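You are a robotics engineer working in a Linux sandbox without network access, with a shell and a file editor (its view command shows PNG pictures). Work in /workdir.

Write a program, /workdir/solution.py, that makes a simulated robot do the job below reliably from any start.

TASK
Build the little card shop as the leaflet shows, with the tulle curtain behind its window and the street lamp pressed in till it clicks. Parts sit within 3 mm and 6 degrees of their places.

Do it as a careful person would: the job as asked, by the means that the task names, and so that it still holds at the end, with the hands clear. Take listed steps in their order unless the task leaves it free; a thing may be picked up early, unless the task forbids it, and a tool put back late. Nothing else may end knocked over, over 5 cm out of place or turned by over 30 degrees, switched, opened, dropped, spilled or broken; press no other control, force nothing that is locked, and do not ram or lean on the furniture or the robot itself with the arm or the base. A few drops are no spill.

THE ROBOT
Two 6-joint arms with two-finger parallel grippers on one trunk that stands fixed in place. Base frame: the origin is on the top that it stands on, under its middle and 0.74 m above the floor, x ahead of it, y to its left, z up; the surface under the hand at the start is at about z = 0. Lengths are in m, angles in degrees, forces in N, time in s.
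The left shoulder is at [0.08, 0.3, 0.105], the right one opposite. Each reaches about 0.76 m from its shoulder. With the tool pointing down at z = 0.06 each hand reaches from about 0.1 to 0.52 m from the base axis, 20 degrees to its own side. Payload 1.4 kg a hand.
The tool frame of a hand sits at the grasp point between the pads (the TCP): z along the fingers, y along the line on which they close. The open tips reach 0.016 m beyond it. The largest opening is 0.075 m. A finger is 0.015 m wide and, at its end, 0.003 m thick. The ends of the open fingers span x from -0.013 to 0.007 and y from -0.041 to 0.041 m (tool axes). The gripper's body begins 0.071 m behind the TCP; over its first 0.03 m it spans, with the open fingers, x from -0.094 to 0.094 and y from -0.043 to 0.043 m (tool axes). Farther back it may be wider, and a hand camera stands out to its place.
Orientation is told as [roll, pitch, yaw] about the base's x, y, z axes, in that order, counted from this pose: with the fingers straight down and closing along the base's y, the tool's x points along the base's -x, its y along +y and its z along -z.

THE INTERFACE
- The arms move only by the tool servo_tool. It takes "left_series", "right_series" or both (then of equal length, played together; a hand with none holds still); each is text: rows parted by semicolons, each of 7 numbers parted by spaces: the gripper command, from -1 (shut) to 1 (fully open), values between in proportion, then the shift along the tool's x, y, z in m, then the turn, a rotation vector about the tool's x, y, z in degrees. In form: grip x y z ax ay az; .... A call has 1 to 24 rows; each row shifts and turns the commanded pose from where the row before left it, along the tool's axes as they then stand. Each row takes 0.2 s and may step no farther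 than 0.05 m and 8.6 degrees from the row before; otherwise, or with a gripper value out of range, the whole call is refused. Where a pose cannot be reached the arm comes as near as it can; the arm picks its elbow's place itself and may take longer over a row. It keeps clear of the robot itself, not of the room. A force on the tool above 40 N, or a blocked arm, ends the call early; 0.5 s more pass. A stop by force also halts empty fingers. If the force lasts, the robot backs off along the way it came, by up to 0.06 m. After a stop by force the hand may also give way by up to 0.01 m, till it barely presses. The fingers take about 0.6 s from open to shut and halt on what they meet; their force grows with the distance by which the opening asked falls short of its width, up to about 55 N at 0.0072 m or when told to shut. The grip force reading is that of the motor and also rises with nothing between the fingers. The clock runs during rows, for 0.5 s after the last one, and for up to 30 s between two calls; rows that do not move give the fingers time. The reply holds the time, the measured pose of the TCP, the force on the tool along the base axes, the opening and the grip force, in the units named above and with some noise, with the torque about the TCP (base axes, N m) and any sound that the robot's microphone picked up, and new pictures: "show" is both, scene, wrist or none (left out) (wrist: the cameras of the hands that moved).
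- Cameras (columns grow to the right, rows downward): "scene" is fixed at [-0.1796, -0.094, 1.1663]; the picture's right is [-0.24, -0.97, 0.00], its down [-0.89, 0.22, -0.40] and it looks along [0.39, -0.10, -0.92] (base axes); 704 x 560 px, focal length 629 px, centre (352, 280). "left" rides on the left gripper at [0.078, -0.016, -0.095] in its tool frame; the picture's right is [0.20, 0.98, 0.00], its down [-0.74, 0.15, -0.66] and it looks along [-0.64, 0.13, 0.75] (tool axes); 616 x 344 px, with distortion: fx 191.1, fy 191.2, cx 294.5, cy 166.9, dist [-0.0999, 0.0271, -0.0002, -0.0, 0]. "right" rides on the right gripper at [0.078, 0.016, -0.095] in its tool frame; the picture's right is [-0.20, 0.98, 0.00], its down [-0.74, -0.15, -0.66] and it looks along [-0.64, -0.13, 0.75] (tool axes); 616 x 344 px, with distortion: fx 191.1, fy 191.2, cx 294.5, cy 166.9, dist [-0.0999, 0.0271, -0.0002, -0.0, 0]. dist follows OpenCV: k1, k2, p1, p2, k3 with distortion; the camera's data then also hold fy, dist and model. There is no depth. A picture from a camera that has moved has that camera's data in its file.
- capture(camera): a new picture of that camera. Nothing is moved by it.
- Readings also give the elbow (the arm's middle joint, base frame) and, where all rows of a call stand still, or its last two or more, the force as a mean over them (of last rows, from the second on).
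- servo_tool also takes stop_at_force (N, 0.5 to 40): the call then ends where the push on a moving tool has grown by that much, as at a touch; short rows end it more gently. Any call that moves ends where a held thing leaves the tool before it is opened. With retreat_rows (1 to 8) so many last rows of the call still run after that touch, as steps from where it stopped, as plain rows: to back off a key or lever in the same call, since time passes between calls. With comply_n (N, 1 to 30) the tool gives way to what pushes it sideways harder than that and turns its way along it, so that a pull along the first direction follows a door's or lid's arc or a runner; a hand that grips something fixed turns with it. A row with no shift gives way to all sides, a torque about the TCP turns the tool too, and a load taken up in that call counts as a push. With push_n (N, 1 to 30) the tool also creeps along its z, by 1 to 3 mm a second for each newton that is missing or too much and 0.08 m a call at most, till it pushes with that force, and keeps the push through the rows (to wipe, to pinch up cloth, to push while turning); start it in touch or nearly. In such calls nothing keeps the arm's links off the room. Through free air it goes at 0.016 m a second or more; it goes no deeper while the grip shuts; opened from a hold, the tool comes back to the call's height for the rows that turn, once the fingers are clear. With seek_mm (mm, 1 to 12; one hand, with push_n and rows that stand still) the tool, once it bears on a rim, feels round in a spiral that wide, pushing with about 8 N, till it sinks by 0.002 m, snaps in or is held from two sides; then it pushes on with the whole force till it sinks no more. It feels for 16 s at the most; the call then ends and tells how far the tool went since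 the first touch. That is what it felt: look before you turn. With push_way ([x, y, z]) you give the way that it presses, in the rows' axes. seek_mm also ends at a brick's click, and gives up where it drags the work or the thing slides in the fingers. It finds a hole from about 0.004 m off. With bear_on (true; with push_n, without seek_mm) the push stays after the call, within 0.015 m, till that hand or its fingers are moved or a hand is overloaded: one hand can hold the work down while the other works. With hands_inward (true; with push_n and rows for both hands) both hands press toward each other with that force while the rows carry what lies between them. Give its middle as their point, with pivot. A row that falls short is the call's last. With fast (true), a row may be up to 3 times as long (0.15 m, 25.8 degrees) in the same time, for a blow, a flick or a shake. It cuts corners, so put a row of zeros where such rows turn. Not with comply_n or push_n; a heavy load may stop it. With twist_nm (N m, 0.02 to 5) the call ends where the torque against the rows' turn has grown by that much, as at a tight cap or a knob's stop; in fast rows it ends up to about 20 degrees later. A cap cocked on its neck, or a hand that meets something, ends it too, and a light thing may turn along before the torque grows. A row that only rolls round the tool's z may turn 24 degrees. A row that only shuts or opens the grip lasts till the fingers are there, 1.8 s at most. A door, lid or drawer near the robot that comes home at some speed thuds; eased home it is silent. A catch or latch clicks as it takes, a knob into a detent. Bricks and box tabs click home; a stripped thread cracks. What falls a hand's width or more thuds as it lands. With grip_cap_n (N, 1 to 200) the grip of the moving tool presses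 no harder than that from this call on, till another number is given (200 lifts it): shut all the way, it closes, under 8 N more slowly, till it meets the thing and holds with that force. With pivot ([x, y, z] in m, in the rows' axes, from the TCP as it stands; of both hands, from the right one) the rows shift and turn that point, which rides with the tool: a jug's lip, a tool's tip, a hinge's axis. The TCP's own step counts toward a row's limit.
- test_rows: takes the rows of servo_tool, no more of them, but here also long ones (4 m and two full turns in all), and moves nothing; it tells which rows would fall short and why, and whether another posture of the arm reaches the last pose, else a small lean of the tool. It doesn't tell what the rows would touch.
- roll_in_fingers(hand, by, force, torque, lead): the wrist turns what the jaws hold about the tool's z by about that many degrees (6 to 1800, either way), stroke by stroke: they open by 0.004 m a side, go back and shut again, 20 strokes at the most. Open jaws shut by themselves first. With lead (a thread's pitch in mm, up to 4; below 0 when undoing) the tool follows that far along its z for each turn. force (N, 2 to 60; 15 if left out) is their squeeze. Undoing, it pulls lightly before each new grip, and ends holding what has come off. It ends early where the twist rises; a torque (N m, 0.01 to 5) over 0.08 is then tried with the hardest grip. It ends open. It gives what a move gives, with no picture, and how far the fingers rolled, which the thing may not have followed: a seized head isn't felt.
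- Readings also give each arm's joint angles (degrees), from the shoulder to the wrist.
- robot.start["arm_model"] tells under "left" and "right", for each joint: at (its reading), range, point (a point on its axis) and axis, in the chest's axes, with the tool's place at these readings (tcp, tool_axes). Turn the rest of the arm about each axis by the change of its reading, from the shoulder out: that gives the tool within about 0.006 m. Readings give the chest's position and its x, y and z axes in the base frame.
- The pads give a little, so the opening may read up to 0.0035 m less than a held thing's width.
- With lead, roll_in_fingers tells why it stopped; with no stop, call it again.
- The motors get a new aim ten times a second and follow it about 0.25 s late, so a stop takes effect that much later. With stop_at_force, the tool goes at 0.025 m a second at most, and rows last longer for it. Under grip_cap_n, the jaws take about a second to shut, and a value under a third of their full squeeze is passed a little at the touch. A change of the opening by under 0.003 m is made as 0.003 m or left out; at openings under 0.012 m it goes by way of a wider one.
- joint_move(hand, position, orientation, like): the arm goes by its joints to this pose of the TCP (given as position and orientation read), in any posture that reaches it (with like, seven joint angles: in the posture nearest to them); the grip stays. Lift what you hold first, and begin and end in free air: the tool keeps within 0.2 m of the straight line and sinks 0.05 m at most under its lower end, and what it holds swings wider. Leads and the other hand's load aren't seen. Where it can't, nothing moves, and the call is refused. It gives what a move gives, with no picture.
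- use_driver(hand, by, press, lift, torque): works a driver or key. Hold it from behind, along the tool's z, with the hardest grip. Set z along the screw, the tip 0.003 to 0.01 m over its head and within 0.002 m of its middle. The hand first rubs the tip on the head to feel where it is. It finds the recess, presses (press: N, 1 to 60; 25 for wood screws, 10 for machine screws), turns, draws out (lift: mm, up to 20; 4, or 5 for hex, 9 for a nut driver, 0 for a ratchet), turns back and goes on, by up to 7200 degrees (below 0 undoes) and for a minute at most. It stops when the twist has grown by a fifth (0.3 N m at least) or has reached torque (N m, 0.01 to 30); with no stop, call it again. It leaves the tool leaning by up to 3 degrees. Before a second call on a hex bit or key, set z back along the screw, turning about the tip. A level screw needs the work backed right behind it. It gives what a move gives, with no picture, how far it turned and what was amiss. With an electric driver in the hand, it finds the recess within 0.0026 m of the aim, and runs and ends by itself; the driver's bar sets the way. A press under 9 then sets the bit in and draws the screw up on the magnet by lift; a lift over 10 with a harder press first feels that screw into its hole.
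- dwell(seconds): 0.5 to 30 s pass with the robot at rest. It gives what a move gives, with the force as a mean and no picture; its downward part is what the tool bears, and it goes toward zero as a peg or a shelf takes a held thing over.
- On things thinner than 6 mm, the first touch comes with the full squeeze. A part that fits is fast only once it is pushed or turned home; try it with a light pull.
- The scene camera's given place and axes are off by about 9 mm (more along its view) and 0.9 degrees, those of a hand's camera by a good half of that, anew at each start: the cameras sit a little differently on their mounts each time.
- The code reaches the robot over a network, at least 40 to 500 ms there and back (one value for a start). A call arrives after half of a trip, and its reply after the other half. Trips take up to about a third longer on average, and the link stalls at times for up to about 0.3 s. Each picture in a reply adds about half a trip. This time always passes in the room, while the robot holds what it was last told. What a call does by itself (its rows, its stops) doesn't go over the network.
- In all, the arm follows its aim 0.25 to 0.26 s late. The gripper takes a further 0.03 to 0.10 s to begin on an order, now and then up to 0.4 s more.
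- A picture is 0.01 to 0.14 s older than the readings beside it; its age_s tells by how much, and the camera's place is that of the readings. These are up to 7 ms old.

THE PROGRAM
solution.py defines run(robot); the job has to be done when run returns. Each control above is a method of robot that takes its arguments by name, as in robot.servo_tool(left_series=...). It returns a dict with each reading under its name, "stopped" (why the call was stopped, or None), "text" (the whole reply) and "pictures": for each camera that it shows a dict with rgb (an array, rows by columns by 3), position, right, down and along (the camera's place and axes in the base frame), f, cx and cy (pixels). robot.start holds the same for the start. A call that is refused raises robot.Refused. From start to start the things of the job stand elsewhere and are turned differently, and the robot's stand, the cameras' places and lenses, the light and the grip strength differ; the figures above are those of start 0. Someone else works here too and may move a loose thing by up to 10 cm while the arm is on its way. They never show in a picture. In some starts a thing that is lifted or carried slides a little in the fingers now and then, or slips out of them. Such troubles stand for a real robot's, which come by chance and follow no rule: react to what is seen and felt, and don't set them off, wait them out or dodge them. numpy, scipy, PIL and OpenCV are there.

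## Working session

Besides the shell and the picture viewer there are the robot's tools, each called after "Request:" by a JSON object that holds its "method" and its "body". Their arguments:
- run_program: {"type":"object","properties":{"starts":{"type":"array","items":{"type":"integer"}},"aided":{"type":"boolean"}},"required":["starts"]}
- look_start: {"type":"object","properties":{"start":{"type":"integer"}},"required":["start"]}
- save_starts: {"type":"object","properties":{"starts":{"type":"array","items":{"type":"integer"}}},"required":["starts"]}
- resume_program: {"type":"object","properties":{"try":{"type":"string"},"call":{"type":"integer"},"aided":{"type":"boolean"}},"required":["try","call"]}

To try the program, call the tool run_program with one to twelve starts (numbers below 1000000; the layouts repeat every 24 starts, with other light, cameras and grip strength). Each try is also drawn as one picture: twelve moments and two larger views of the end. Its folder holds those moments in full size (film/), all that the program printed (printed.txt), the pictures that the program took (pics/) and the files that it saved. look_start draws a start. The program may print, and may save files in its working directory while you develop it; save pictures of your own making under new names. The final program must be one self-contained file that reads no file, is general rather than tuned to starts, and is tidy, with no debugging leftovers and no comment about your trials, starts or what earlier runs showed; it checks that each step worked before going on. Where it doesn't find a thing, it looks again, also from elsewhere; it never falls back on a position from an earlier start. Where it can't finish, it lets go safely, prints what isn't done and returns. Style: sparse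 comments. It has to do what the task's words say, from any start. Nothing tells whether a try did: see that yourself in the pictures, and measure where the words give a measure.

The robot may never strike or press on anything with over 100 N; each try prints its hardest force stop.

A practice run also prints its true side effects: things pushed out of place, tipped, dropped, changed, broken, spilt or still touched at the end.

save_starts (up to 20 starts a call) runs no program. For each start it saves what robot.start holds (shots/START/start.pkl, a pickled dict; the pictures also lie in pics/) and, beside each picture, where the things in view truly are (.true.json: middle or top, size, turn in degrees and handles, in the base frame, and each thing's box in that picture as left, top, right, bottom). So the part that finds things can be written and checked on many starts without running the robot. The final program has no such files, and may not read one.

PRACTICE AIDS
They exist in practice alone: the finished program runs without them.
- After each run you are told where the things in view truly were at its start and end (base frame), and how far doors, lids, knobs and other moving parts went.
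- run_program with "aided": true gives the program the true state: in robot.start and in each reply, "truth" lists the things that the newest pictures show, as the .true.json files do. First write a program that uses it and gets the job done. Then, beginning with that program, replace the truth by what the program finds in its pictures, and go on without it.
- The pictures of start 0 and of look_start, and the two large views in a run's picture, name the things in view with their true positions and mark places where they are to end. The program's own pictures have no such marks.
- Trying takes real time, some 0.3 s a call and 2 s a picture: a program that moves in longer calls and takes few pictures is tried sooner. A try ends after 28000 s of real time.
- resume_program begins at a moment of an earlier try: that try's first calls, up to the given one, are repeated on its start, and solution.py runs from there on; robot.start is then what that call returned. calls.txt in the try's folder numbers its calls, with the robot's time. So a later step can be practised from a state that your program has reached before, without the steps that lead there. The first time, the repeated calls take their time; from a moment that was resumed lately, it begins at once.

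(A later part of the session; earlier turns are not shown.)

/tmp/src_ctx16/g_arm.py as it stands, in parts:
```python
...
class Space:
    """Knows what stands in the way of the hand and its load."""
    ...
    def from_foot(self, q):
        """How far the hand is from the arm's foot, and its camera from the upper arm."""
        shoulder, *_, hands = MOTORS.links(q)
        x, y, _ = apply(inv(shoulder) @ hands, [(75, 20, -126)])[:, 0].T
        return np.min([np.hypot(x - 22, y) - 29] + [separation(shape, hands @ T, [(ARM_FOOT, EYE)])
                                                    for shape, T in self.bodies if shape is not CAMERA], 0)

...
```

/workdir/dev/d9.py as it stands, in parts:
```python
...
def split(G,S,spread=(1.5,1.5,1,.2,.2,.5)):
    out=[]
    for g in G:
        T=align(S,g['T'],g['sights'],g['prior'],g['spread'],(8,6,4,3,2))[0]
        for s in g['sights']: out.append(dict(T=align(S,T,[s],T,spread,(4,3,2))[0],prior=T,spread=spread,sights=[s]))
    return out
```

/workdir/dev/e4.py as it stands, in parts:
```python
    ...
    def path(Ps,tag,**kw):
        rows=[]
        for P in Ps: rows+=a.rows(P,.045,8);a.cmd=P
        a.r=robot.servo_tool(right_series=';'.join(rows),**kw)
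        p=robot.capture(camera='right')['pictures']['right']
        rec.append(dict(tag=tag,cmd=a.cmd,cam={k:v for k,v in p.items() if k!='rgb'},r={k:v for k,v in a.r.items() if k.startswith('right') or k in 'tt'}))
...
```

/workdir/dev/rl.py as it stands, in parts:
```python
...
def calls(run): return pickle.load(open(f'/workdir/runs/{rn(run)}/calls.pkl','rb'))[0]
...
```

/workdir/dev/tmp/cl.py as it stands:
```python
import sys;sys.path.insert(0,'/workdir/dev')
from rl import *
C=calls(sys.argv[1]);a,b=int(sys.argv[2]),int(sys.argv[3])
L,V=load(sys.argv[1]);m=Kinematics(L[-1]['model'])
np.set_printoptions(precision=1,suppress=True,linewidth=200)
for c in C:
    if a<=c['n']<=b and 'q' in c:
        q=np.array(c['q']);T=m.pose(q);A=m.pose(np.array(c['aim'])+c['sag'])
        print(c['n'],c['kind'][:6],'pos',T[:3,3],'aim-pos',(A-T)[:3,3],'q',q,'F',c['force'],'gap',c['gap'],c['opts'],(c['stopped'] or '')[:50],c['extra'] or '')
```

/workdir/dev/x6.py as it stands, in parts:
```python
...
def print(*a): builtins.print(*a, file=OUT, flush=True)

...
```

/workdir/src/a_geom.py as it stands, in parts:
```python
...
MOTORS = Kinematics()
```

Request:
{"method": "run_program", "body": {"starts": [76,77,78,79,80,81,82,83], "aided": true}}

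```text
start 76: the program ran to its end; ended at 1208 s after 815 calls; force stops 0; side effects: none; picture: runs/060_start76/film.png
truly, at the start (base frame, m): shop plinth middle [0.337, -0.335, 0.051], turned 175.0 degrees; striped rear wall middle [0.41, -0.138, 0.048], turned -95.0 degrees; short side wall middle [0.239, -0.164, 0.048], turned -95.0 degrees; short side wall middle [0.301, -0.089, 0.048], turned -95.0 degrees; shop front wall middle [0.354, -0.133, 0.048], turned -95.0 degrees; tulle curtain middle [0.183, -0.159, 0.045], turned -95.0 degrees; arched gate middle [0.189, -0.069, 0.04], turned -95.0 degrees; little dress form middle [0.095, -0.414, 0.035], turned 62.0 degrees; little shop counter middle [0.26, -0.564, 0.017], turned -137.0 degrees; little rose pot middle [0.145, -0.435, 0.016], turned -12.0 degrees; little rose pot middle [0.057, -0.574, 0.016], turned -46.0 degrees; lattice roof middle [0.374, -0.565, 0.023], turned 82.0 degrees; roof sign middle [0.245, -0.079, 0.024], turned -95.0 degrees; brick chimney middle [0.195, -0.534, 0.017], turned 122.0 degrees; little street lamp middle [0.194, -0.576, 0.038], turned 107.0 degrees; blue house page middle [0.37, 0.295, 0.005], turned -92.0 degrees
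truly, at the end (base frame, m): shop plinth middle [0.337, -0.335, 0.051], turned 175.0 degrees; short side wall middle [0.263, -0.348, 0.058], turned 85.0 degrees; shop front wall middle [0.339, -0.314, 0.058], turned 175.0 degrees; tulle curtain middle [0.311, -0.325, 0.047], turned 174.0 degrees; arched gate middle [0.378, -0.3, 0.042], turned 176.0 degrees; little rose pot middle [0.336, -0.277, 0.024], turned 133.0 degrees; little rose pot middle [0.296, -0.273, 0.024], turned 158.0 degrees; lattice roof middle [0.334, -0.355, 0.118], turned 173.0 degrees; roof sign middle [0.35, -0.357, 0.149], turned 173.0 degrees; brick chimney middle [0.299, -0.351, 0.148], turned 173.0 degrees; little street lamp middle [0.422, -0.283, 0.046], turned -146.0 degrees; blue house page middle [0.37, 0.295, 0.005], turned -92.0 degrees; shop-front cover middle [0.218, 0.25, 0.006], turned -88.0 degrees; scrapbook leaflet middle [0.579, 0.43, 0.133], turned -90.0 degrees; brass thumb nut middle [0.27, 0.13, 0.006], turned 90.0 degrees; back cover middle [0.23, 0.43, 0.035], turned -90.0 degrees

start 77: the program ran to its end; ended at 1344 s after 821 calls; force stops 0; side effects: none; picture: runs/060_start77/film.png
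truly, at the start (base frame, m): shop plinth middle [0.273, -0.293, 0.051], turned -85.0 degrees; striped rear wall middle [0.441, -0.077, 0.048], turned -92.0 degrees; short side wall middle [0.272, -0.111, 0.048], turned -92.0 degrees; short side wall middle [0.331, -0.033, 0.048], turned -92.0 degrees; shop front wall middle [0.385, -0.075, 0.048], turned -92.0 degrees; tulle curtain middle [0.216, -0.11, 0.045], turned -92.0 degrees; arched gate middle [0.218, -0.02, 0.04], turned -92.0 degrees; little dress form middle [0.436, -0.237, 0.035], turned 81.0 degrees; little shop counter middle [0.036, -0.523, 0.017], turned 68.0 degrees; little rose pot middle [0.155, -0.595, 0.016], turned 168.0 degrees; lattice roof middle [0.374, -0.571, 0.023], turned -94.0 degrees; roof sign middle [0.273, -0.026, 0.024], turned -92.0 degrees; brick chimney middle [0.444, -0.319, 0.017], turned -46.0 degrees; little street lamp middle [0.271, -0.547, 0.038], turned 110.0 degrees; blue house page middle [0.37, 0.345, 0.005], turned -92.0 degrees; card shop leaflet middle [0.585, -0.297, 0.133], turned -93.0 degrees
truly, at the end (base frame, m): shop plinth middle [0.273, -0.293, 0.051], turned -88.0 degrees; striped rear wall middle [0.335, -0.29, 0.058], turned 92.0 degrees; shop front wall middle [0.251, -0.294, 0.058], turned -88.0 degrees; arched gate middle [0.233, -0.257, 0.042], turned 91.0 degrees; little rose pot middle [0.215, -0.301, 0.024], turned -160.0 degrees; little rose pot middle [0.217, -0.341, 0.024], turned -63.0 degrees; lattice roof middle [0.293, -0.292, 0.118], turned -87.0 degrees; roof sign middle [0.292, -0.276, 0.149], turned -86.0 degrees; brick chimney middle [0.296, -0.327, 0.148], turned 3.0 degrees; little street lamp middle [0.21, -0.215,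 0.046], turned -130.0 degrees; blue house page middle [0.37, 0.345, 0.005], turned -92.0 degrees; brass thumb nut middle [0.27, 0.18, 0.006], turned 90.0 degrees; shop-front cover middle [0.218, 0.3, 0.006], turned -88.0 degrees; wooden spacer bead middle [0.218, 0.19, 0.005], turned 90.0 degrees; brass thumb nut middle [0.27, 0.124, 0.006], turned 90.0 degrees; scrapbook leaflet middle [0.579, 0.48, 0.133], turned -90.0 degrees

start 78: the program ran to its end; ended at 1038 s after 672 calls; force stops 0; side effects: none; picture: runs/060_start78/film.png
truly, at the start (base frame, m): shop plinth middle [0.285, -0.32, 0.051], turned -90.0 degrees; striped rear wall middle [0.414, -0.07, 0.048], turned -86.0 degrees; short side wall middle [0.249, -0.122, 0.048], turned -86.0 degrees; short side wall middle [0.299, -0.038, 0.048], turned -86.0 degrees; shop front wall middle [0.358, -0.074, 0.048], turned -86.0 degrees; tulle curtain middle [0.193, -0.125, 0.045], turned -86.0 degrees; arched gate middle [0.185, -0.036, 0.04], turned -86.0 degrees; little dress form middle [0.417, -0.288, 0.035], turned 30.0 degrees; little shop counter middle [0.154, -0.274, 0.017], turned 148.0 degrees; little rose pot middle [0.344, -0.517, 0.016], turned 39.0 degrees; little rose pot middle [0.286, -0.51, 0.016], turned -66.0 degrees; lattice roof middle [0.382, -0.674, 0.023], turned 83.0 degrees; roof sign middle [0.242, -0.037, 0.024], turned -86.0 degrees; brick chimney middle [0.136, -0.518, 0.017], turned 112.0 degrees; little street lamp middle [0.246, -0.641, 0.038], turned 111.0 degrees; blue house page middle [0.37, 0.345, 0.005], turned -92.0 degrees
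truly, at the end (base frame, m): shop plinth middle [0.285, -0.32, 0.051], turned -90.0 degrees; short side wall middle [0.305, -0.392, 0.058], turned -180.0 degrees; short side wall middle [0.305, -0.248, 0.058], turned -180.0 degrees; shop front wall middle [0.263, -0.32, 0.058], turned -90.0 degrees; tulle curtain middle [0.277, -0.345, 0.047], turned 89.0 degrees; arched gate middle [0.246, -0.281, 0.042], turned 91.0 degrees; little rose pot middle [0.227, -0.366, 0.024], turned 23.0 degrees; little rose pot middle [0.226, -0.326, 0.024], turned -65.0 degrees; lattice roof middle [0.305, -0.32, 0.118], turned -91.0 degrees; roof sign middle [0.305, -0.305, 0.149], turned 88.0 degrees; brick chimney middle [0.304, -0.356, 0.148], turned 179.0 degrees; little street lamp middle [0.225, -0.24, 0.046], turned -160.0 degrees; blue house page middle [0.37, 0.345, 0.005], turned -92.0 degrees; brass thumb nut middle [0.27, 0.18, 0.006], turned 90.0 degrees; shop-front cover middle [0.218, 0.3, 0.006], turned -88.0 degrees; wooden spacer bead middle [0.218, 0.19, 0.005], turned 90.0 degrees

start 79: the program ran to its end; ended at 1622 s after 972 calls; force stops 0; side effects: none; picture: runs/060_start79/film.png
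truly, at the start (base frame, m): shop plinth middle [0.277, -0.409, 0.051], turned -91.0 degrees; striped rear wall middle [0.441, -0.2, 0.048], turned -90.0 degrees; short side wall middle [0.273, -0.24, 0.048], turned -90.0 degrees; short side wall middle [0.329, -0.16, 0.048], turned -90.0 degrees; shop front wall middle [0.385, -0.2, 0.048], turned -90.0 degrees; tulle curtain middle [0.217, -0.24, 0.045], turned -90.0 degrees; arched gate middle [0.215, -0.15, 0.04], turned -90.0 degrees; little dress form middle [0.254, -0.595, 0.035], turned 125.0 degrees; little shop counter middle [0.142, -0.502, 0.017], turned -58.0 degrees; little rose pot middle [0.352, -0.561, 0.016], turned -112.0 degrees; little rose pot middle [0.399, -0.486, 0.016], turned -54.0 degrees; lattice roof middle [0.365, -0.708, 0.023], turned -90.0 degrees; roof sign middle [0.271, -0.155, 0.024], turned -90.0 degrees; brick chimney middle [0.058, -0.53, 0.017], turned 61.0 degrees; little street lamp middle [0.219, -0.68, 0.038], turned 113.0 degrees; blue house page middle [0.37, 0.245, 0.005], turned -92.0 degrees
truly, at the end (base frame, m): shop plinth middle [0.277, -0.409, 0.051], turned -92.0 degrees; short side wall middle [0.296, -0.482, 0.058], turned 178.0 degrees; short side wall middle [0.299, -0.338, 0.058], turned 178.0 degrees; shop front wall middle [0.256, -0.409, 0.058], turned -91.0 degrees; tulle curtain middle [0.268, -0.435, 0.047], turned 88.0 degrees; arched gate middle [0.239, -0.37, 0.042], turned 90.0 degrees; little dress form middle [0.29, -0.436, 0.043], turned 167.0 degrees; little rose pot middle [0.218, -0.453, 0.024], turned -128.0 degrees; little rose pot middle [0.219, -0.413, 0.024], turned -145.0 degrees; lattice roof middle [0.297, -0.41, 0.118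], turned -93.0 degrees; roof sign middle [0.298, -0.394, 0.149], turned -93.0 degrees; brick chimney middle [0.296, -0.445, 0.148], turned 177.0 degrees; little street lamp middle [0.22, -0.328, 0.046], turned -158.0 degrees; blue house page middle [0.37, 0.245, 0.005], turned -92.0 degrees; scrapbook leaflet middle [0.579, 0.38, 0.133], turned -90.0 degrees; back cover middle [0.23, 0.38, 0.035], turned -90.0 degrees

start 80: the program ran to its end; ended at 1457 s after 953 calls; force stops 0; side effects: none; picture: runs/060_start80/film.png
truly, at the start (base frame, m): shop plinth middle [0.331, -0.431, 0.051], turned -6.0 degrees; striped rear wall middle [0.435, -0.175, 0.048], turned -90.0 degrees; short side wall middle [0.267, -0.215, 0.048], turned -90.0 degrees; short side wall middle [0.323, -0.135, 0.048], turned -90.0 degrees; shop front wall middle [0.379, -0.175, 0.048], turned -90.0 degrees; tulle curtain middle [0.211, -0.215, 0.045], turned -90.0 degrees; little dress form middle [0.099, -0.497, 0.035], turned -52.0 degrees; little shop counter middle [0.056, -0.584, 0.017], turned 4.0 degrees; little rose pot middle [0.355, -0.295, 0.016], turned -101.0 degrees; little rose pot middle [0.188, -0.522, 0.016], turned 76.0 degrees; lattice roof middle [0.381, -0.678, 0.023], turned -81.0 degrees; roof sign middle [0.266, -0.13, 0.024], turned -90.0 degrees; brick chimney middle [0.242, -0.647, 0.017], turned 78.0 degrees; little street lamp middle [0.158, -0.689, 0.038], turned 80.0 degrees; blue house page middle [0.37, 0.245, 0.005], turned -92.0 degrees; slotted panel stand middle [0.322, -0.175, 0.009], turned -90.0 degrees
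truly, at the end (base frame, m): shop plinth middle [0.331, -0.43, 0.051], turned -6.0 degrees; short side wall middle [0.405, -0.418, 0.058], turned 84.0 degrees; short side wall middle [0.262, -0.403, 0.058], turned 84.0 degrees; shop front wall middle [0.33, -0.453, 0.058], turned -6.0 degrees; tulle curtain middle [0.356, -0.441, 0.047], turned 175.0 degrees; arched gate middle [0.289, -0.465, 0.042], turned 173.0 degrees; little dress form middle [0.358, -0.419, 0.043], turned -87.0 degrees; little rose pot middle [0.371, -0.493, 0.024], turned 74.0 degrees; little rose pot middle [0.331, -0.488, 0.024], turned 161.0 degrees; lattice roof middle [0.334, -0.411, 0.118], turned -5.0 degrees; roof sign middle [0.318, -0.409, 0.149], turned 176.0 degrees; brick chimney middle [0.368, -0.413, 0.148], turned 175.0 degrees; little street lamp middle [0.246, -0.482, 0.046], turned -38.0 degrees; blue house page middle [0.37, 0.245, 0.005], turned -92.0 degrees; scrapbook leaflet middle [0.579, 0.38, 0.133], turned -90.0 degrees; back cover middle [0.23, 0.38, 0.035], turned -90.0 degrees

start 81: the program ran to its end; ended at 1566 s after 922 calls; force stops 0; side effects: none; picture: runs/060_start81/film.png
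truly, at the start (base frame, m): shop plinth middle [0.214, -0.43, 0.051], turned 85.0 degrees; striped rear wall middle [0.422, -0.192, 0.048], turned -83.0 degrees; short side wall middle [0.26, -0.251, 0.048], turned -83.0 degrees; short side wall middle [0.306, -0.165, 0.048], turned -83.0 degrees; shop front wall middle [0.367, -0.199, 0.048], turned -83.0 degrees; tulle curtain middle [0.204, -0.258, 0.045], turned -83.0 degrees; arched gate middle [0.193, -0.168, 0.04], turned -83.0 degrees; little dress form middle [0.432, -0.353, 0.035], turned 96.0 degrees; little shop counter middle [0.253, -0.611, 0.017], turned 20.0 degrees; little rose pot middle [0.388, -0.504, 0.016], turned 126.0 degrees; little rose pot middle [0.193, -0.672, 0.016], turned -58.0 degrees; lattice roof middle [0.377, -0.656, 0.023], turned 96.0 degrees; roof sign middle [0.249, -0.167, 0.024], turned -83.0 degrees; brick chimney middle [0.106, -0.619, 0.017], turned 105.0 degrees; little street lamp middle [0.237, -0.72, 0.038], turned 117.0 degrees; blue house page middle [0.37, 0.245, 0.005], turned -92.0 degrees
truly, at the end (base frame, m): shop plinth middle [0.214, -0.429, 0.051], turned 84.0 degrees; striped rear wall middle [0.152, -0.423, 0.058], turned 84.0 degrees; short side wall middle [0.202, -0.356, 0.058], turned 174.0 degrees; short side wall middle [0.185, -0.499, 0.058], turned 174.0 degrees; shop front wall middle [0.236, -0.431, 0.058], turned 84.0 degrees; tulle curtain middle [0.224, -0.404, 0.047], turned -97.0 degrees; arched gate middle [0.248, -0.472, 0.042], turned -97.0 degrees; little dress form middle [0.203, -0.401, 0.043], turned 120.0 degrees; little rose pot middle [0.276, -0.39, 0.024], turned 45.0 degrees; little rose pot middle [0.272, -0.429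, 0.024], turned 116.0 degrees; lattice roof middle [0.194, -0.427, 0.118], turned 85.0 degrees; roof sign middle [0.192, -0.443, 0.149], turned 86.0 degrees; brick chimney middle [0.197, -0.393, 0.148], turned -96.0 degrees; little street lamp middle [0.264, -0.516, 0.046], turned 34.0 degrees; blue house page middle [0.37, 0.245, 0.005], turned -92.0 degrees; scrapbook leaflet middle [0.579, 0.38, 0.133], turned -90.0 degrees

start 82: the program ran to its end; ended at 1080 s after 711 calls; force stops 0; side effects: none; picture: runs/060_start82/film.png
truly, at the start (base frame, m): shop plinth middle [0.335, -0.303, 0.051], turned -83.0 degrees; striped rear wall middle [0.404, -0.082, 0.048], turned -90.0 degrees; short side wall middle [0.236, -0.123, 0.048], turned -90.0 degrees; short side wall middle [0.292, -0.043, 0.048], turned -90.0 degrees; shop front wall middle [0.348, -0.083, 0.048], turned -90.0 degrees; tulle curtain middle [0.18, -0.123, 0.045], turned -90.0 degrees; arched gate middle [0.178, -0.033, 0.04], turned -90.0 degrees; little dress form middle [0.134, -0.412, 0.035], turned -51.0 degrees; little shop counter middle [0.229, -0.509, 0.017], turned 165.0 degrees; little rose pot middle [0.108, -0.644, 0.016], turned 75.0 degrees; little rose pot middle [0.172, -0.462, 0.016], turned -80.0 degrees; lattice roof middle [0.384, -0.57, 0.023], turned -81.0 degrees; roof sign middle [0.234, -0.038, 0.024], turned -90.0 degrees; brick chimney middle [0.205, -0.397, 0.017], turned -136.0 degrees; little street lamp middle [0.277, -0.634, 0.038], turned 67.0 degrees; blue house page middle [0.37, 0.345, 0.005], turned -92.0 degrees
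truly, at the end (base frame, m): shop plinth middle [0.335, -0.303, 0.051], turned -83.0 degrees; striped rear wall middle [0.397, -0.295, 0.058], turned -84.0 degrees; short side wall middle [0.364, -0.372, 0.058], turned -174.0 degrees; short side wall middle [0.347, -0.229, 0.058], turned -174.0 degrees; shop front wall middle [0.314, -0.305, 0.058], turned -84.0 degrees; tulle curtain middle [0.33, -0.329, 0.047], turned 96.0 degrees; arched gate middle [0.292, -0.269, 0.042], turned 98.0 degrees; little rose pot middle [0.278, -0.315, 0.024], turned 128.0 degrees; little rose pot middle [0.283, -0.355, 0.024], turned 92.0 degrees; lattice roof middle [0.355, -0.3, 0.118], turned -85.0 degrees; roof sign middle [0.353, -0.283, 0.149], turned -85.0 degrees; brick chimney middle [0.358, -0.335, 0.148], turned -175.0 degrees; little street lamp middle [0.266, -0.23, 0.046], turned -42.0 degrees; blue house page middle [0.37, 0.345, 0.005], turned -92.0 degrees; brass thumb nut middle [0.27, 0.18, 0.006], turned 90.0 degrees; shop-front cover middle [0.218, 0.3, 0.006], turned -88.0 degrees

start 83: the program ran to its end; ended at 2757 s after 1817 calls; force stops 0; side effects: none; picture: runs/060_start83/film.png
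truly, at the start (base frame, m): shop plinth middle [0.132, -0.477, 0.051], turned -176.0 degrees; striped rear wall middle [0.425, -0.223, 0.048], turned -100.0 degrees; short side wall middle [0.253, -0.233, 0.048], turned -100.0 degrees; short side wall middle [0.322, -0.164, 0.048], turned -100.0 degrees; shop front wall middle [0.37, -0.213, 0.048], turned -100.0 degrees; tulle curtain middle [0.198, -0.223, 0.045], turned -100.0 degrees; arched gate middle [0.212, -0.134, 0.04], turned -100.0 degrees; little dress form middle [0.324, -0.545, 0.035], turned 112.0 degrees; little shop counter middle [0.377, -0.6, 0.017], turned 103.0 degrees; little rose pot middle [0.399, -0.4, 0.016], turned -37.0 degrees; little rose pot middle [0.069, -0.646, 0.016], turned 105.0 degrees; lattice roof middle [0.388, -0.728, 0.023], turned -176.0 degrees; roof sign middle [0.267, -0.149, 0.024], turned -100.0 degrees; brick chimney middle [0.313, -0.429, 0.017], turned -14.0 degrees; little street lamp middle [0.206, -0.692, 0.038], turned 98.0 degrees; blue house page middle [0.37, 0.245, 0.005], turned -92.0 degrees
truly, at the end (base frame, m): shop plinth middle [0.126, -0.506, 0.051], turned -176.0 degrees; striped rear wall middle [0.131, -0.568, 0.058], turned -176.0 degrees; short side wall middle [0.056, -0.531, 0.058], turned 94.0 degrees; shop front wall middle [0.125, -0.485, 0.058], turned -176.0 degrees; tulle curtain middle [0.1, -0.5, 0.047], turned 3.0 degrees; arched gate middle [0.161, -0.465, 0.042], turned 5.0 degrees; little dress form middle [0.101, -0.522, 0.043], turned 85.0 degrees; little shop counter middle [0.163, -0.537, 0.025], turned -176.0 degrees; little rose pot middle [0.076, -0.452, 0.024], turned 69.0 degrees; little rose pot middle [0.116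, -0.449, 0.024], turned -12.0 degrees; lattice roof middle [0.127, -0.526, 0.118], turned -177.0 degrees; roof sign middle [0.143, -0.525, 0.149], turned -178.0 degrees; brick chimney middle [0.092, -0.528, 0.148], turned -87.0 degrees; little street lamp middle [0.202, -0.441, 0.046], turned -63.0 degrees; blue house page middle [0.37, 0.245, 0.005], turned -92.0 degrees; scrapbook leaflet middle [0.579, 0.38, 0.133], turned -90.0 degrees
```

```bash
cd /workdir && python dev/sum.py 60
```

```text
start76 !the arm would meet the | T:dress form: the hand did not get where it was sent. | curtain x11 | The shop is built. | t 1207.7 MB 375 cpu 50
start77 BAD curtain [0, 7, 0] t11 | The curtain redo | BAD curtain [-1, -7, 0] t11 | The curtain redo | slid gate[ 1. 9.75 -3.5 ] | T:gate: it is not in its slot with both ends. | slid lamp[ 0. -1.25 4.5 ] | The shop is built. | t 1342.6 MB 384 cpu 59
start78 The shop is built. | t 1037.6 MB 387 cpu 50
start79 BAD curtain [0, 3, 0] t5 | The curtain redo | BAD curtain [0, -7, 0] t11 | The curtain redo | BAD curtain [1, 6, 0] t11 | The curtain redo | The sign redo | The shop is built. | t 1621.7 MB 417 cpu 88
start80 curtain x11 | BAD curtain [1, -6, 0] t11 | The curtain redo | gate x11 | left pot x5 | The shop is built. | t 1456.5 MB 378 cpu 52
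start81 BAD curtain [-1, -7, 0] t11 | The curtain redo | BAD curtain [0, 6, 0] t11 | The curtain redo | BAD curtain [0, 7, 0] t11 | The curtain redo | BAD curtain [0, 6, 0] t11 | The curtain redo | gate x4 | The shop is built. | t 1564.5 MB 381 cpu 57
start82 chimney x4 | The shop is built. | t 1079.5 MB 397 cpu 51
start83 T:counter: the counter is not where it was. | counter x5 | right pot x16 | !the arm would meet the | T:right pot: it would not go in. | right pot x16 | !the arm would meet the | T:right pot: it would not go in. | right pot x16 | slid right pot[ 0.75 -1.5 -5.75] | T:right pot: it would not go in. | right pot x16 | !the arm would meet the | T:right pot: it would not go in. | right pot x4 | The shop is built. | t 2756.0 MB 422 cpu 86
```

```bash
cd /workdir && grep -n -A150 "^== right pot" runs/060_start83/dev.txt | grep -v "  load\|plinth \[" | cut -c1-170 | head -70
```

```text
146:== right pot cost 4.9 tilt 25 [ 0.  0. 27.] to [ 46. -58.  16.] pic 133 call 535
147-   locate right pot 133 0.71 [ 391.03 -404.72    0.3     0.  ]
148-   locate right pot 134 0.64 [ 390.66 -404.81    0.28   -0.  ]
149-   take [-0.13 -0.34 -0.03 -0.15  0.01 -0.  ] [-0.13 -0.34 -0.03 -0.15  0.01 -0.  ]
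150-   gap 21.3 force 58 call 547
154-   !! call 569 None ["right hand out of reach, approached as far as the arm can: row 1 (row 1: the arm would meet the robot's body; short by 0.004 m and 2.0 degrees)"
155-   !! call 570 None ["right hand out of reach, approached as far as the arm can: row 2 (row 2: the arm would meet the robot's body; short by 0.003 m and 0.0 degrees)"
156-   lower -2 [-4.91  0.48  9.27 -0.39 -0.65 -0.09] F [-1.4, -0.8, 1.3]
157-   lower 23 [ 2.96 -0.5  20.7  -0.2  -1.8   0.41] F [0.4, 0.9, -0.3]
158-   !! call 573 None ["right hand out of reach, approached as far as the arm can: row 1 (row 1: the arm would meet the robot's body; short by 0.005 m and 3.0 degrees)"
160-   lower -2 [-8.35 -1.05  6.8  -1.06  1.3   0.11] F [-5.6, 1.9, 14.7]
161-   lower 22 [-4.64 -1.42 18.53 -0.02  0.01  0.31] F [-0.1, 0.6, -1.1]
163-   lower -2 [-9.3  -2.96  6.59 -1.77  0.9  -0.05] F [-3.5, 2.7, 12.4]
164-   lower 12 [-6.97 -3.02  9.03 -0.03  0.32  0.41] F [-0.1, 1.3, -1.3]
165-   !! call 606 None ["right hand out of reach, approached as far as the arm can: row 1 (row 1: the arm would meet the robot's body; short by 0.004 m and 1.0 degrees)"
167-   !! call 609 None ["right hand out of reach, approached as far as the arm can: row 3 (row 3: the arm would meet the robot's body; short by 0.006 m and 1.0 degrees)"
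168-   !! call 610 None ["right hand out of reach, approached as far as the arm can: row 1 (row 1: the arm would meet the robot's body; short by 0.004 m and 2.0 degrees)"
169-   !! call 611 None ["right hand out of reach, approached as far as the arm can: row 1 (row 1: the arm would meet the robot's body; short by 0.003 m and 2.0 degrees)"
170-   !! call 612 None ["right hand out of reach, approached as far as the arm can: row 1 (row 1: the arm would meet the robot's body; short by 0.003 m and 2.0 degrees)"
171-   !! call 613 None ["right hand out of reach, approached as far as the arm can: row 3 (row 3: the arm would meet the robot's body; short by 0.006 m and 1.0 degrees)"
172-   !! call 614 None ["right hand out of reach, approached as far as the arm can: row 1 (row 1: the arm would meet the robot's body; short by 0.003 m and 2.0 degrees)"
173-   !! call 615 None ["right hand out of reach, approached as far as the arm can: row 1 (row 1: the arm would meet the robot's body; short by 0.003 m and 2.0 degrees)"
174-   !! call 616 None ["right hand out of reach, approached as far as the arm can: row 1 (row 1: the arm would meet the robot's body; short by 0.003 m and 2.0 degrees)"
175-   !! call 617 None ["right hand out of reach, approached as far as the arm can: row 1 (row 1: the arm would meet the robot's body; short by 0.003 m and 2.0 degrees)"
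176-   lower -2 [-8.18 -2.12  6.62 -1.51 -0.43 -0.45] F [-3.4, 1.9, 11.9]
177-   lower 12 [-6.06 -1.59 10.02  0.01 -0.24  0.19] F [-1.3, -0.6, -2.3]
178-   !! call 621 None ["right hand out of reach, approached as far as the arm can: row 1 (row 1: the arm would meet the robot's body; short by 0.006 m and 2.0 degrees)"
180-   !! call 624 None ["right hand out of reach, approached as far as the arm can: row 3 (row 3: the arm would meet the robot's body; short by 0.006 m and 1.0 degrees)"
181-   !! call 625 None ["right hand out of reach, approached as far as the arm can: row 3 (row 3: the arm would meet the robot's body; short by 0.006 m and 1.0 degrees)"
182-   !! call 626 None ["right hand out of reach, approached as far as the arm can: row 3 (row 3: the arm would meet the robot's body; short by 0.006 m and 1.0 degrees)"
183-   !! call 627 None ["right hand out of reach, approached as far as the arm can: row 3 (row 3: the arm would meet the robot's body; short by 0.006 m and 1.0 degrees)"
184-   !! call 628 None ["right hand out of reach, approached as far as the arm can: row 3 (row 3: the arm would meet the robot's body; short by 0.006 m and 1.0 degrees)"
185-   !! call 629 None ["right hand out of reach, approached as far as the arm can: row 3 (row 3: the arm would meet the robot's body; short by 0.006 m and 1.0 degrees)"
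186-   !! call 630 None ["right hand out of reach, approached as far as the arm can: row 3 (row 3: the arm would meet the robot's body; short by 0.006 m and 1.0 degrees)"
187-   !! call 631 None ["right hand out of reach, approached as far as the arm can: row 3 (row 3: the arm would meet the robot's body; short by 0.006 m and 1.0 degrees)"
188-   !! call 632 None ["right hand out of reach, approached as far as the arm can: row 1 (row 1: the arm would meet the robot's body; short by 0.004 m and 2.0 degrees)"
189-   !! call 633 None ["right hand out of reach, approached as far as the arm can: row 1 (row 1: the arm would meet the robot's body; short by 0.006 m and 2.0 degrees)"
190-   lower -2 [-7.43  2.65 10.03  0.1  -0.13 -1.38] F [-0.4, -1.5, 0.9]
191-   lower 14 [-4.83  2.59 12.68 -0.06 -0.33  0.03] F [0.0, -1.1, -1.2]
192-   !! call 636 None ["right hand out of reach, approached as far as the arm can: row 1 (row 1: the arm would meet the robot's body; short by 0.006 m and 3.0 degrees)"
194-   !! call 644 None ["right hand out of reach, approached as far as the arm can: row 1 (row 1: the arm would meet the robot's body; short by 0.003 m and 2.0 degrees)"
195-   !! call 645 None ["right hand out of reach, approached as far as the arm can: row 1 (row 1: the arm would meet the robot's body; short by 0.003 m and 4.0 degrees)"
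196-   lower -2 [-1.95 -0.74  9.63  1.06  0.3   3.36] F [-0.9, 0.3, 0.9]
197-   !! call 646 None ["right hand out of reach, approached as far as the arm can: row 1 (row 1: the arm would meet the robot's body; short by 0.003 m and 4.0 degrees)"
198-   lower 14 [-1.95 -0.74  9.63  1.06  0.3   3.36] F [-0.9, -1.8, 1.4]
199-   !! call 648 None ["right hand out of reach, approached as far as the arm can: row 1 (row 1: the arm would meet the robot's body; short by 0.003 m and 5.0 degrees)"
201-   !! call 657 None ["right hand out of reach, approached as far as the arm can: row 2 (row 2: the arm would meet the robot's body; short by 0.004 m and 1.0 degrees)"
202-   lower -2 [-8.38  2.03 11.05  0.75  3.28 -0.23] F [0.1, -1.8, -0.3]
203-   lower 15 [-4.45  0.86 12.94 -0.24 -0.86  0.19] F [-0.1, -2.2, -1.8]
204-   !! call 660 None ["right hand out of reach, approached as far as the arm can: row 1 (row 1: the arm would meet the robot's body; short by 0.005 m and 3.0 degrees)"
206-   !! call 671 None ["right hand out of reach, approached as far as the arm can: row 2 (row 2: the arm would meet the robot's body; short by 0.004 m and 2.0 degrees)"
207-   !! call 672 None ["right hand out of reach, approached as far as the arm can: row 1 (row 1: the arm would meet the robot's body; short by 0.006 m and 3.0 degrees)"
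208-   lower -2 [-5.57  2.16 12.31 -1.05 -0.81 -1.44] F [-0.4, -1.1, 3.0]
209-   lower 16 [-3.17  1.72 13.81 -0.16 -0.91  0.13] F [-0.6, -0.3, -1.5]
210-   !! call 675 None ["right hand out of reach, approached as far as the arm can: row 1 (row 1: the arm would meet the robot's body; short by 0.003 m and 3.0 degrees)"
212-   !! call 680 None ["right hand out of reach, approached as far as the arm can: row 2 (row 2: the arm would meet the robot's body; short by 0.004 m and 2.0 degrees)"
213-   !! call 681 None ["right hand out of reach, approached as far as the arm can: row 1 (row 1: the arm would meet the robot's body; short by 0.007 m and 2.0 degrees)"
214-   lower -2 [-4.18  4.25 12.75 -0.36 -0.82 -1.18] F [0.1, -1.3, 3.3]
215-   lower 17 [-3.1   4.29 13.98 -0.18 -0.39 -0.19] F [0.9, -1.3, -1.3]
216-   !! call 684 None ["right hand out of reach, approached as far as the arm can: row 1 (row 1: the arm would meet the robot's body; short by 0.009 m and 3.0 degrees)"
218-   !! call 690 None ["right hand out of reach, approached as far as the arm can: row 1 (row 1: the arm would meet the robot's body; short by 0.004 m and 6.0 degrees)"
219-   lower -2 [-2.   -2.97  9.29  0.25  0.25  4.36] F [-0.7, -1.5, 0.9]
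220-   !! call 691 None ["right hand out of reach, approached as far as the arm can: row 1 (row 1: the arm would meet the robot's body; short by 0.003 m and 5.0 degrees)"
221-   lower 13 [-2.   -2.97  9.29  0.25  0.25  4.36] F [-0.6, -0.6, -0.1]
222-   !! call 693 None ["right hand out of reach, approached as far as the arm can: row 1 (row 1: the arm would meet the robot's body; short by 0.005 m and 5.0 degrees)"
224-   !! call 705 None ["right hand out of reach, approached as far as the arm can: row 2 (row 2: the arm would meet the robot's body; short by 0.004 m and 1.0 degrees)"
225-   lower -2 [-8.75  3.7   8.4   0.79  2.9   0.18] F [0.5, -1.3, 1.2]
226-   lower 12 [-5.95  2.62 10.36 -0.37 -0.61 -0.33] F [0.6, -0.7, -1.8]
227-   !! call 708 None ["right hand out of reach, approached as far as the arm can: row 1 (row 1: the arm would meet the robot's body; short by 0.008 m and 3.0 degrees)"
229-   !! call 711 None ["right hand out of reach, approached as far as the arm can: row 3 (row 3: the arm would meet the robot's body; short by 0.006 m and 1.0 degrees)"
```

```bash
cd /workdir && cat dev/x6.py | head -80; cat dev/tmp/v6.py dev/tmp/v5.py dev/tmp/f3.py
```

```text
import builtins
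def print(*a): builtins.print(*a, file=OUT, flush=True)

def wrap_print(name, show, cls=Builder, before=False):
    f = getattr(cls, name)
    def g(self, *a, **k):
        if before: show(self, *a)
        r = f(self, *a, **k)
        if not before: show(self, *a)
        return r
    setattr(cls, name, g)
def rel(b): return vector(inv(b.site.pose) @ (b.load.pose if b.load else b.arm.pose))
def F(b): return b.arm.reply['right_ft_force']
def truth_of(b, part):
    if not TRUTH or 'shop plinth' not in TRUTH or part.base is b.rack: return ''
    want = inv(b.plinth.pose) @ part.home.pose; want[2, 3] -= 2.5 * (part.home.host is not b.plinth); t = true_in_plinth(part.name, want)
    return 'TRUE %s tilt %s' % (t[0] - vector(want)[[0, 1, 2, 5]], t[1]) if len(t) else ''
def show_load(b, v):
    d = getattr(b.imprint, 'dbg', None); b.imprint.dbg = None
    if d and d[1] > d[0] + .04: print('   load', len(LOG) - 1, '%.2f %.2f' % d[:2], d[2], 'SLID' if d[1] >= d[0] + .1 else '')
wrap_print('lower', lambda b, h: print('   lower %.0f' % h, rel(b), 'F', F(b)))
wrap_print('wedge', lambda b: print('   wedge', rel(b), 'F', F(b)))
wrap_print('straddle', lambda b, p, g: print('   straddle', vector(inv(p.pose @ g) @ b.arm.pose), p.bias))
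wrap_print('check_load', show_load)
wrap_print('track_plinth', lambda b, v: print('   plinth', vector(b.plinth.pose)[[0, 1, 2, 5]], np.array(v.dbg).round(2)))
wrap_print('locate', lambda b, t, *a: print('   locate', t.name, len(LOG) - 1, '%.2f' % b.support, vector(t.pose)[[0, 1, 2, 5]]))
wrap_print('search', lambda b, t, *a: print('   search', t.name, '%.2f %.2f' % b.found, '' if t.local is None else 'tilt %.0f' % tilt_of(t.pose)))
wrap_print('press', lambda a, p, f: print('   press', f, rel(B[0]), 'F', F(B[0])), Arm)
wrap_print('close_on', lambda b, p, g, r: print('==', p.name, 'cost %.1f' % b.cost, 'tilt %.0f' % np.degrees(np.arcsin(g[2, 0])), g[:3, 3], 'to', np.round(b.site.mouth), 'pic', len(LOG), 'call', COUNT[0]), before=True)
wrap_print('lift', lambda b, d: print('   gap %.1f force %.0f' % (b.arm.gap, b.arm.reply['right_grip_force']), 'call', snapshot(b)))
wrap_print('take', lambda b, p, g: print('   take', vector(b.shown @ g), vector(p.local @ g)))
wrap_print('examine', lambda b, p: print(' examine', p.name, '%.2f' % b.seen[0], b.seen[1].round(1), truth_of(b, p), 'pic', len(LOG), np.round(b.seen[2], 2)))
wrap_print('click_in', lambda b, l: (b.arm.look(), print(' clicked', truth_of(b, l))))
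wrap_print('advance', lambda b, p: (TAG.__setitem__(0, p.name), snapshot(b)), before=True)
wrap_print('recover', lambda b, t: print(' recover', COUNT[0], len(LOG)), before=True)
wrap_print('survey', lambda b: TAG.__setitem__(0, 'survey'), before=True)
_init = Builder.__init__
def _init2(self, robot):
    _init(self, robot); B[0] = self
    if RESUME: restore(self, RESUME); self.survey = lambda: None
Builder.__init__ = _init2
_run = run


def run(robot):
    global OUT; OUT = open('dev.txt', 'w')
    try:
        _run(Spy(robot)); B[0].arm.look(); import resource; print('t', B[0].arm.reply['t'], 'MB', resource.getrusage(0).ru_maxrss // 1024, 'cpu %.0f' % time.process_time())
    except Exception:
        import traceback; print('CRASH', traceback.format_exc())
    finally:
        save(); OUT.close()
import sys;sys.path.insert(0,'/workdir/dev')
from rl import *
ims=[]
for a in sys.argv[1:]:
    if a[0].isalpha(): name=a
    elif '_' in a: L,V=load(a)
    else:
        v=V[int(a)];T=v.p['things'][name][0]
        c=v.pixel(apply(inv(v.camera)@T,SH[name].corners));m=(c.min(0)+c.max(0))/2;r=max((c.max(0)-c.min(0)).max()/2+8,22)
        im=cv2.resize(zoom(v,np.array([m-r,m+r]),S=220/(2*r),pad=0,pts=[]),(220,220));cv2.putText(im,a,(3,15),0,.5,(0,255,255));ims.append(im)
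ims+=[ims[0]*0]*(-len(ims)%7)
cv2.imwrite('/tmp/o.png',np.vstack([np.hstack(ims[i:i+7]) for i in range(0,len(ims),7)]))
import sys;sys.path.insert(0,'/workdir/dev')
from rl import *
ims=[]
for a in sys.argv[1:]:
    if '_' in a: L,V=load(a)
    else:
        im=np.ascontiguousarray(V[int(a)].rgb[...,::-1].astype(np.uint8));cv2.putText(im,a,(5,20),0,.6,(0,255,255),2);ims.append(im)
ims+=[ims[0]*0]*(-len(ims)%3)
cv2.imwrite('/tmp/o.png',np.vstack([np.hstack(ims[i:i+3]) for i in range(0,len(ims),3)]))
import sys,time;sys.path.insert(0,'/workdir/dev')
from off import *
np.set_printoptions(precision=0,suppress=True,linewidth=200)
ims=[]
for a in sys.argv[1:]:
    r,n,i=a.split(':');i=int(i);L,V=load(r);T=L[min(i,len(L)-1)]['things'].get(n,L[i-1]['things'][n])[0]
    for j in (i-2,i-1):
        v=V[j];c=v.pixel(apply(inv(v.camera)@T,[(SH[n].low+SH[n].high)/2]))[0].astype(int).clip([75,60],[540,283])
        im=cv2.resize(v.rgb[c[1]-60:c[1]+60,c[0]-75:c[0]+75,::-1].astype(np.uint8),None,fx=3,fy=3,interpolation=cv2.INTER_CUBIC)
        p,_=v.outline(SH[n],T,[])
        for u in (v.pixel(apply(inv(v.camera)@T,p))-c+[75.5,60.5])[::2]*3: cv2.circle(im,tuple(u.astype(int)),1,(0,255,0),-1)
        cv2.putText(im,a,(5,20),0,.6,(0,0,255),2);ims.append(im)
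    print(a,apply(T,[(SH[n].low+SH[n].high)/2])[0],from_base(T))
ims+=[ims[0]*0]*(-len(ims)%4)
cv2.imwrite('/tmp/o.png',np.vstack([np.hstack(ims[i:i+4]) for i in range(0,len(ims),4)]))
```

```bash
cd /workdir && python dev/tmp/cl.py 60_83 548 575 | cut -c1-150; grep -n "^==\|^Trouble\| recover" runs/060_start83/dev.txt | sed -n 10,30p | cut -c1-140; python - <<'E'
import sys;sys.path.insert(0,'/workdir/dev')
from rl import *
np.set_printoptions(precision=1,suppress=True,linewidth=200)
# all refusals over runs
seen=set()
for d in sorted(glob.glob('/workdir/runs/05[4-9]_*')+glob.glob('/workdir/runs/06*')):
    r=d.split('/')[-1]
    try: C=calls(r)
    except Exception as e: continue
    last=-99
    for c in C:
        if c.get('extra') and 'meet' in str(c['extra']) and 'q' in c:
            if c['n']-last>60:
                print(r,c['n'],np.array(c['q']),np.array(c['aim']),'gap %.0f'%(c['gap']*1000),'from_foot %.0f %.0f'%tuple(Space(MOTORS,[],c['gap']*1000).from_foot(np.array([c['q'],c['aim']]))), str(c['extra'])[-50:])
            last=c['n']
E
```

```text
550 servo_ pos [  68.9 -447.5  150. ] aim-pos [ 2.2  0.5 -1. ] q [-131.3  -31.   127.9   86.8   64.8   76.2] F [0.7, -1.4, 1.5] gap 0.0213 {}  
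552 servo_ pos [  69.5 -447.    53.3] aim-pos [ 0.8  0.4 -2.8] q [-131.8  -28.   148.8   63.8   64.6   76. ] F [1.0, -1.0, 1.6] gap 0.0213 {}  
554 servo_ pos [  69.6 -447.    53.3] aim-pos [-0.2 -0.  -0. ] q [-131.7  -27.9  148.8   63.8   64.6   75.9] F [0.2, 0.6, -0.2] gap 0.0213 {}  
555 servo_ pos [  66.4 -452.2   49.6] aim-pos [ 1.3  2.1 -2.8] q [-131.8  -29.7  150.3   60.5   64.1   75.8] F [0.5, -0.7, 1.0] gap 0.0213 {}  
556 servo_ pos [  66.4 -452.3   49.4] aim-pos [-0.1  0.1  0.2] q [-131.7  -29.7  150.4   60.4   64.1   75.9] F [0.8, -0.2, 0.4] gap 0.0213 {}  
558 servo_ pos [  66.4 -452.3   49.4] aim-pos [0. 0. 0.] q [-131.7  -29.7  150.4   60.4   64.1   75.9] F [0.9, -0.3, 0.7] gap 0.0213 {}  
559 servo_ pos [  65.1 -452.6   47.6] aim-pos [ 2.6  5.2 -3.7] q [-132.1  -29.5  150.7   59.8   64.2   75.7] F [-1.1, -1.9, 3.7] gap 0.0213 {}  
560 servo_ pos [  65.7 -453.4   47.5] aim-pos [-0.6  0.8  0.1] q [-131.7  -29.4  150.7   59.5   64.1   75.9] F [0.1, 0.7, 0.0] gap 0.0213 {}  
561 servo_ pos [  64.5 -452.3   47.8] aim-pos [1.6 1.7 0.1] q [-132.5  -29.6  150.7   59.8   64.1   75.5] F [-0.3, 0.8, 0.1] gap 0.0213 {}  
562 servo_ pos [  64.3 -452.3   47.4] aim-pos [1.7 1.5 0.5] q [-132.6  -29.5  150.8   59.8   64.1   75.6] F [0.1, 0.1, 0.8] gap 0.0213 {}  
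563 servo_ pos [  64.9 -452.    47.3] aim-pos [1.1 1.2 0.5] q [-132.4  -29.4  150.7   59.9   64.2   75.6] F [0.3, 0.6, 1.1] gap 0.0213 {}  
564 servo_ pos [  65.2 -452.1   47.3] aim-pos [0.8 1.3 0.5] q [-132.3  -29.4  150.8   59.8   64.1   75.5] F [-1.4, 0.3, 1.0] gap 0.0213 {}  
565 servo_ pos [  65.1 -451.9   47.4] aim-pos [0.8 1.1 0.5] q [-132.3  -29.4  150.7   59.9   64.2   75.6] F [-0.6, -0.9, 1.5] gap 0.0213 {}  
566 servo_ pos [  65.2 -451.8   47.8] aim-pos [0.8 1.  0.1] q [-132.4  -29.8  150.8   60.    64.1   75.5] F [-0.8, -1.2, 0.1] gap 0.0213 {}  
567 servo_ pos [  65.8 -451.6   47.9] aim-pos [ 0.   0.7 -0.1] q [-132.3  -29.5  150.7   60.1   64.    75.3] F [-1.5, -0.4, 0.8] gap 0.0213 {}  
568 servo_ pos [  65.7 -451.7   47.9] aim-pos [ 0.3  0.9 -0.1] q [-132.3  -29.5  150.7   60.1   64.1   75.6] F [-0.6, -1.3, -0.3] gap 0.0213 {}  
569 servo_ pos [  65.6 -451.8   47.9] aim-pos [0. 0. 0.] q [-132.3  -29.5  150.7   60.1   64.1   75.6] F [-1.4, -2.4, 0.9] gap 0.0213 {}  ["right hand
570 servo_ pos [  65.9 -452.4   44.2] aim-pos [0. 0. 0.] q [-131.9  -24.4  149.5   60.1   64.2   75.8] F [-1.4, -0.8, 1.3] gap 0.0213 {}  ["right hand
571 servo_ pos [  70.2 -446.4   55.6] aim-pos [-5.  -6.9  5. ] q [-131.6  -26.4  147.8   65.    64.6   75.6] F [0.4, 0.9, -0.3] gap 0.0213 {}  
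572 servo_ pos [  72.1 -443.3   54.8] aim-pos [-1.9 -3.1  0.8] q [-131.5  -26.2  147.9   65.7   65.    75.7] F [-0.3, 0.1, 1.0] gap 0.0213 {}  
573 servo_ pos [  71.6 -445.7   53.3] aim-pos [0. 0. 0.] q [-131.7  -27.3  148.8   64.3   64.4   75.7] F [-0.4, -0.9, 4.1] gap 0.0213 {}  ["right hand
574 servo_ pos [  71.6 -445.7   53.3] aim-pos [0. 0. 0.] q [-131.7  -27.3  148.8   64.3   64.4   75.7] F [-1.0, -0.6, 3.2] gap 0.0213 {}  
106:== gate cost 0.2 tilt -0 [ 0.  0. 60.] to [-38. -39.  16.] pic 103 call 406
120:== front wall cost 2.0 tilt -15 [-17.   0.  76.] to [  0. -22. 101.] pic 117 call 459
135:== left pot cost 4.8 tilt 15 [ 0.  0. 27.] to [  6. -58.  16.] pic 125 call 495
146:== right pot cost 4.9 tilt 25 [ 0.  0. 27.] to [ 46. -58.  16.] pic 133 call 535
269:Trouble with the right pot: it would not go in.
270: recover 787 155
273:== right pot cost 4.6 tilt 25 [ 0.  0. 27.] to [ 46. -58.  16.] pic 161 call 814
342:Trouble with the right pot: it would not go in.
343: recover 1063 183
346:== right pot cost 4.7 tilt 25 [ 0.  0. 27.] to [ 46. -58.  16.] pic 189 call 1089
404:Trouble with the right pot: it would not go in.
405: recover 1295 211
409:== right pot cost 4.2 tilt 30 [ 0.  0. 27.] to [ 46. -58.  16.] pic 217 call 1320
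471:Trouble with the right pot: it would not go in.
472: recover 1542 239
475:== right pot cost 4.1 tilt 25 [ 0.  0. 27.] to [ 46. -58.  16.] pic 245 call 1567
495:== lamp cost 0.8 tilt -0 [ 0.  0. 23.] to [-80. -60.  16.] pic 256 call 1626
513:== roof cost 2.3 tilt -35 [ 0.  0. 47.] to [  0.  20. 101.] pic 269 call 1689
521:== chimney cost 1.1 tilt -10 [ 0.  0. 33.] to [35.  0. 46.] pic 277 call 1727
532:== sign cost 2.1 tilt -5 [ 0.  0. 34.] to [-16.   0.  46.] pic 285 call 1757
054_start63 129 [-20.7 -24.1 141.1  45.1  79.8 -21.6] [-20.7 -24.2 140.9  45.3  79.8 -21.6] gap 19 from_foot 23 23  robot's body; short by 0.004 m and 1.0 degrees)"]
054_start64 100 [-30.3 -31.1 144.9  60.7  84.  -37.8] [-30.2 -31.3 145.   60.7  83.9 -37.7] gap 40 from_foot 27 27  robot's body; short by 0.006 m and 0.0 degrees)"]
057_start74 140 [ 11.2 -25.3 138.8  75.1  86.3  12. ] [ 11.3 -25.1 138.8  75.1  86.5  11.9] gap 39 from_foot 19 19  robot's body; short by 0.004 m and 0.0 degrees)"]
059_start8 711 [-62.9 -28.5 154.2  15.2  85.1  -8.2] [-62.8 -28.5 154.1  15.1  85.2  -8.1] gap 43 from_foot 12 13  robot's body; short by 0.009 m and 0.0 degrees)"]
060_start76 136 [-82.1 -24.8 134.6  69.1  91.7  26.4] [-82.  -24.6 134.7  68.8  91.6  26.4] gap 39 from_foot 30 30  robot's body; short by 0.007 m and 0.0 degrees)"]
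060_start83 569 [-132.3  -29.5  150.7   60.1   64.1   75.6] [-132.1  -29.4  151.1   61.5   64.1   75.6] gap 21 from_foot 30 30  robot's body; short by 0.004 m and 2.0 degrees)"]
060_start83 852 [-131.5  -29.4  150.7   59.8   64.5   76. ] [-131.7  -29.3  151.1   61.3   64.4   75.7] gap 21 from_foot 30 30  robot's body; short by 0.004 m and 2.0 degrees)"]
060_start83 1432 [-134.2  -21.7  150.6   58.6   60.3   70.7] [-133.9  -21.5  150.6   59.9   60.5   70.9] gap 22 from_foot 30 30  robot's body; short by 0.003 m and 2.0 degrees)"]
```

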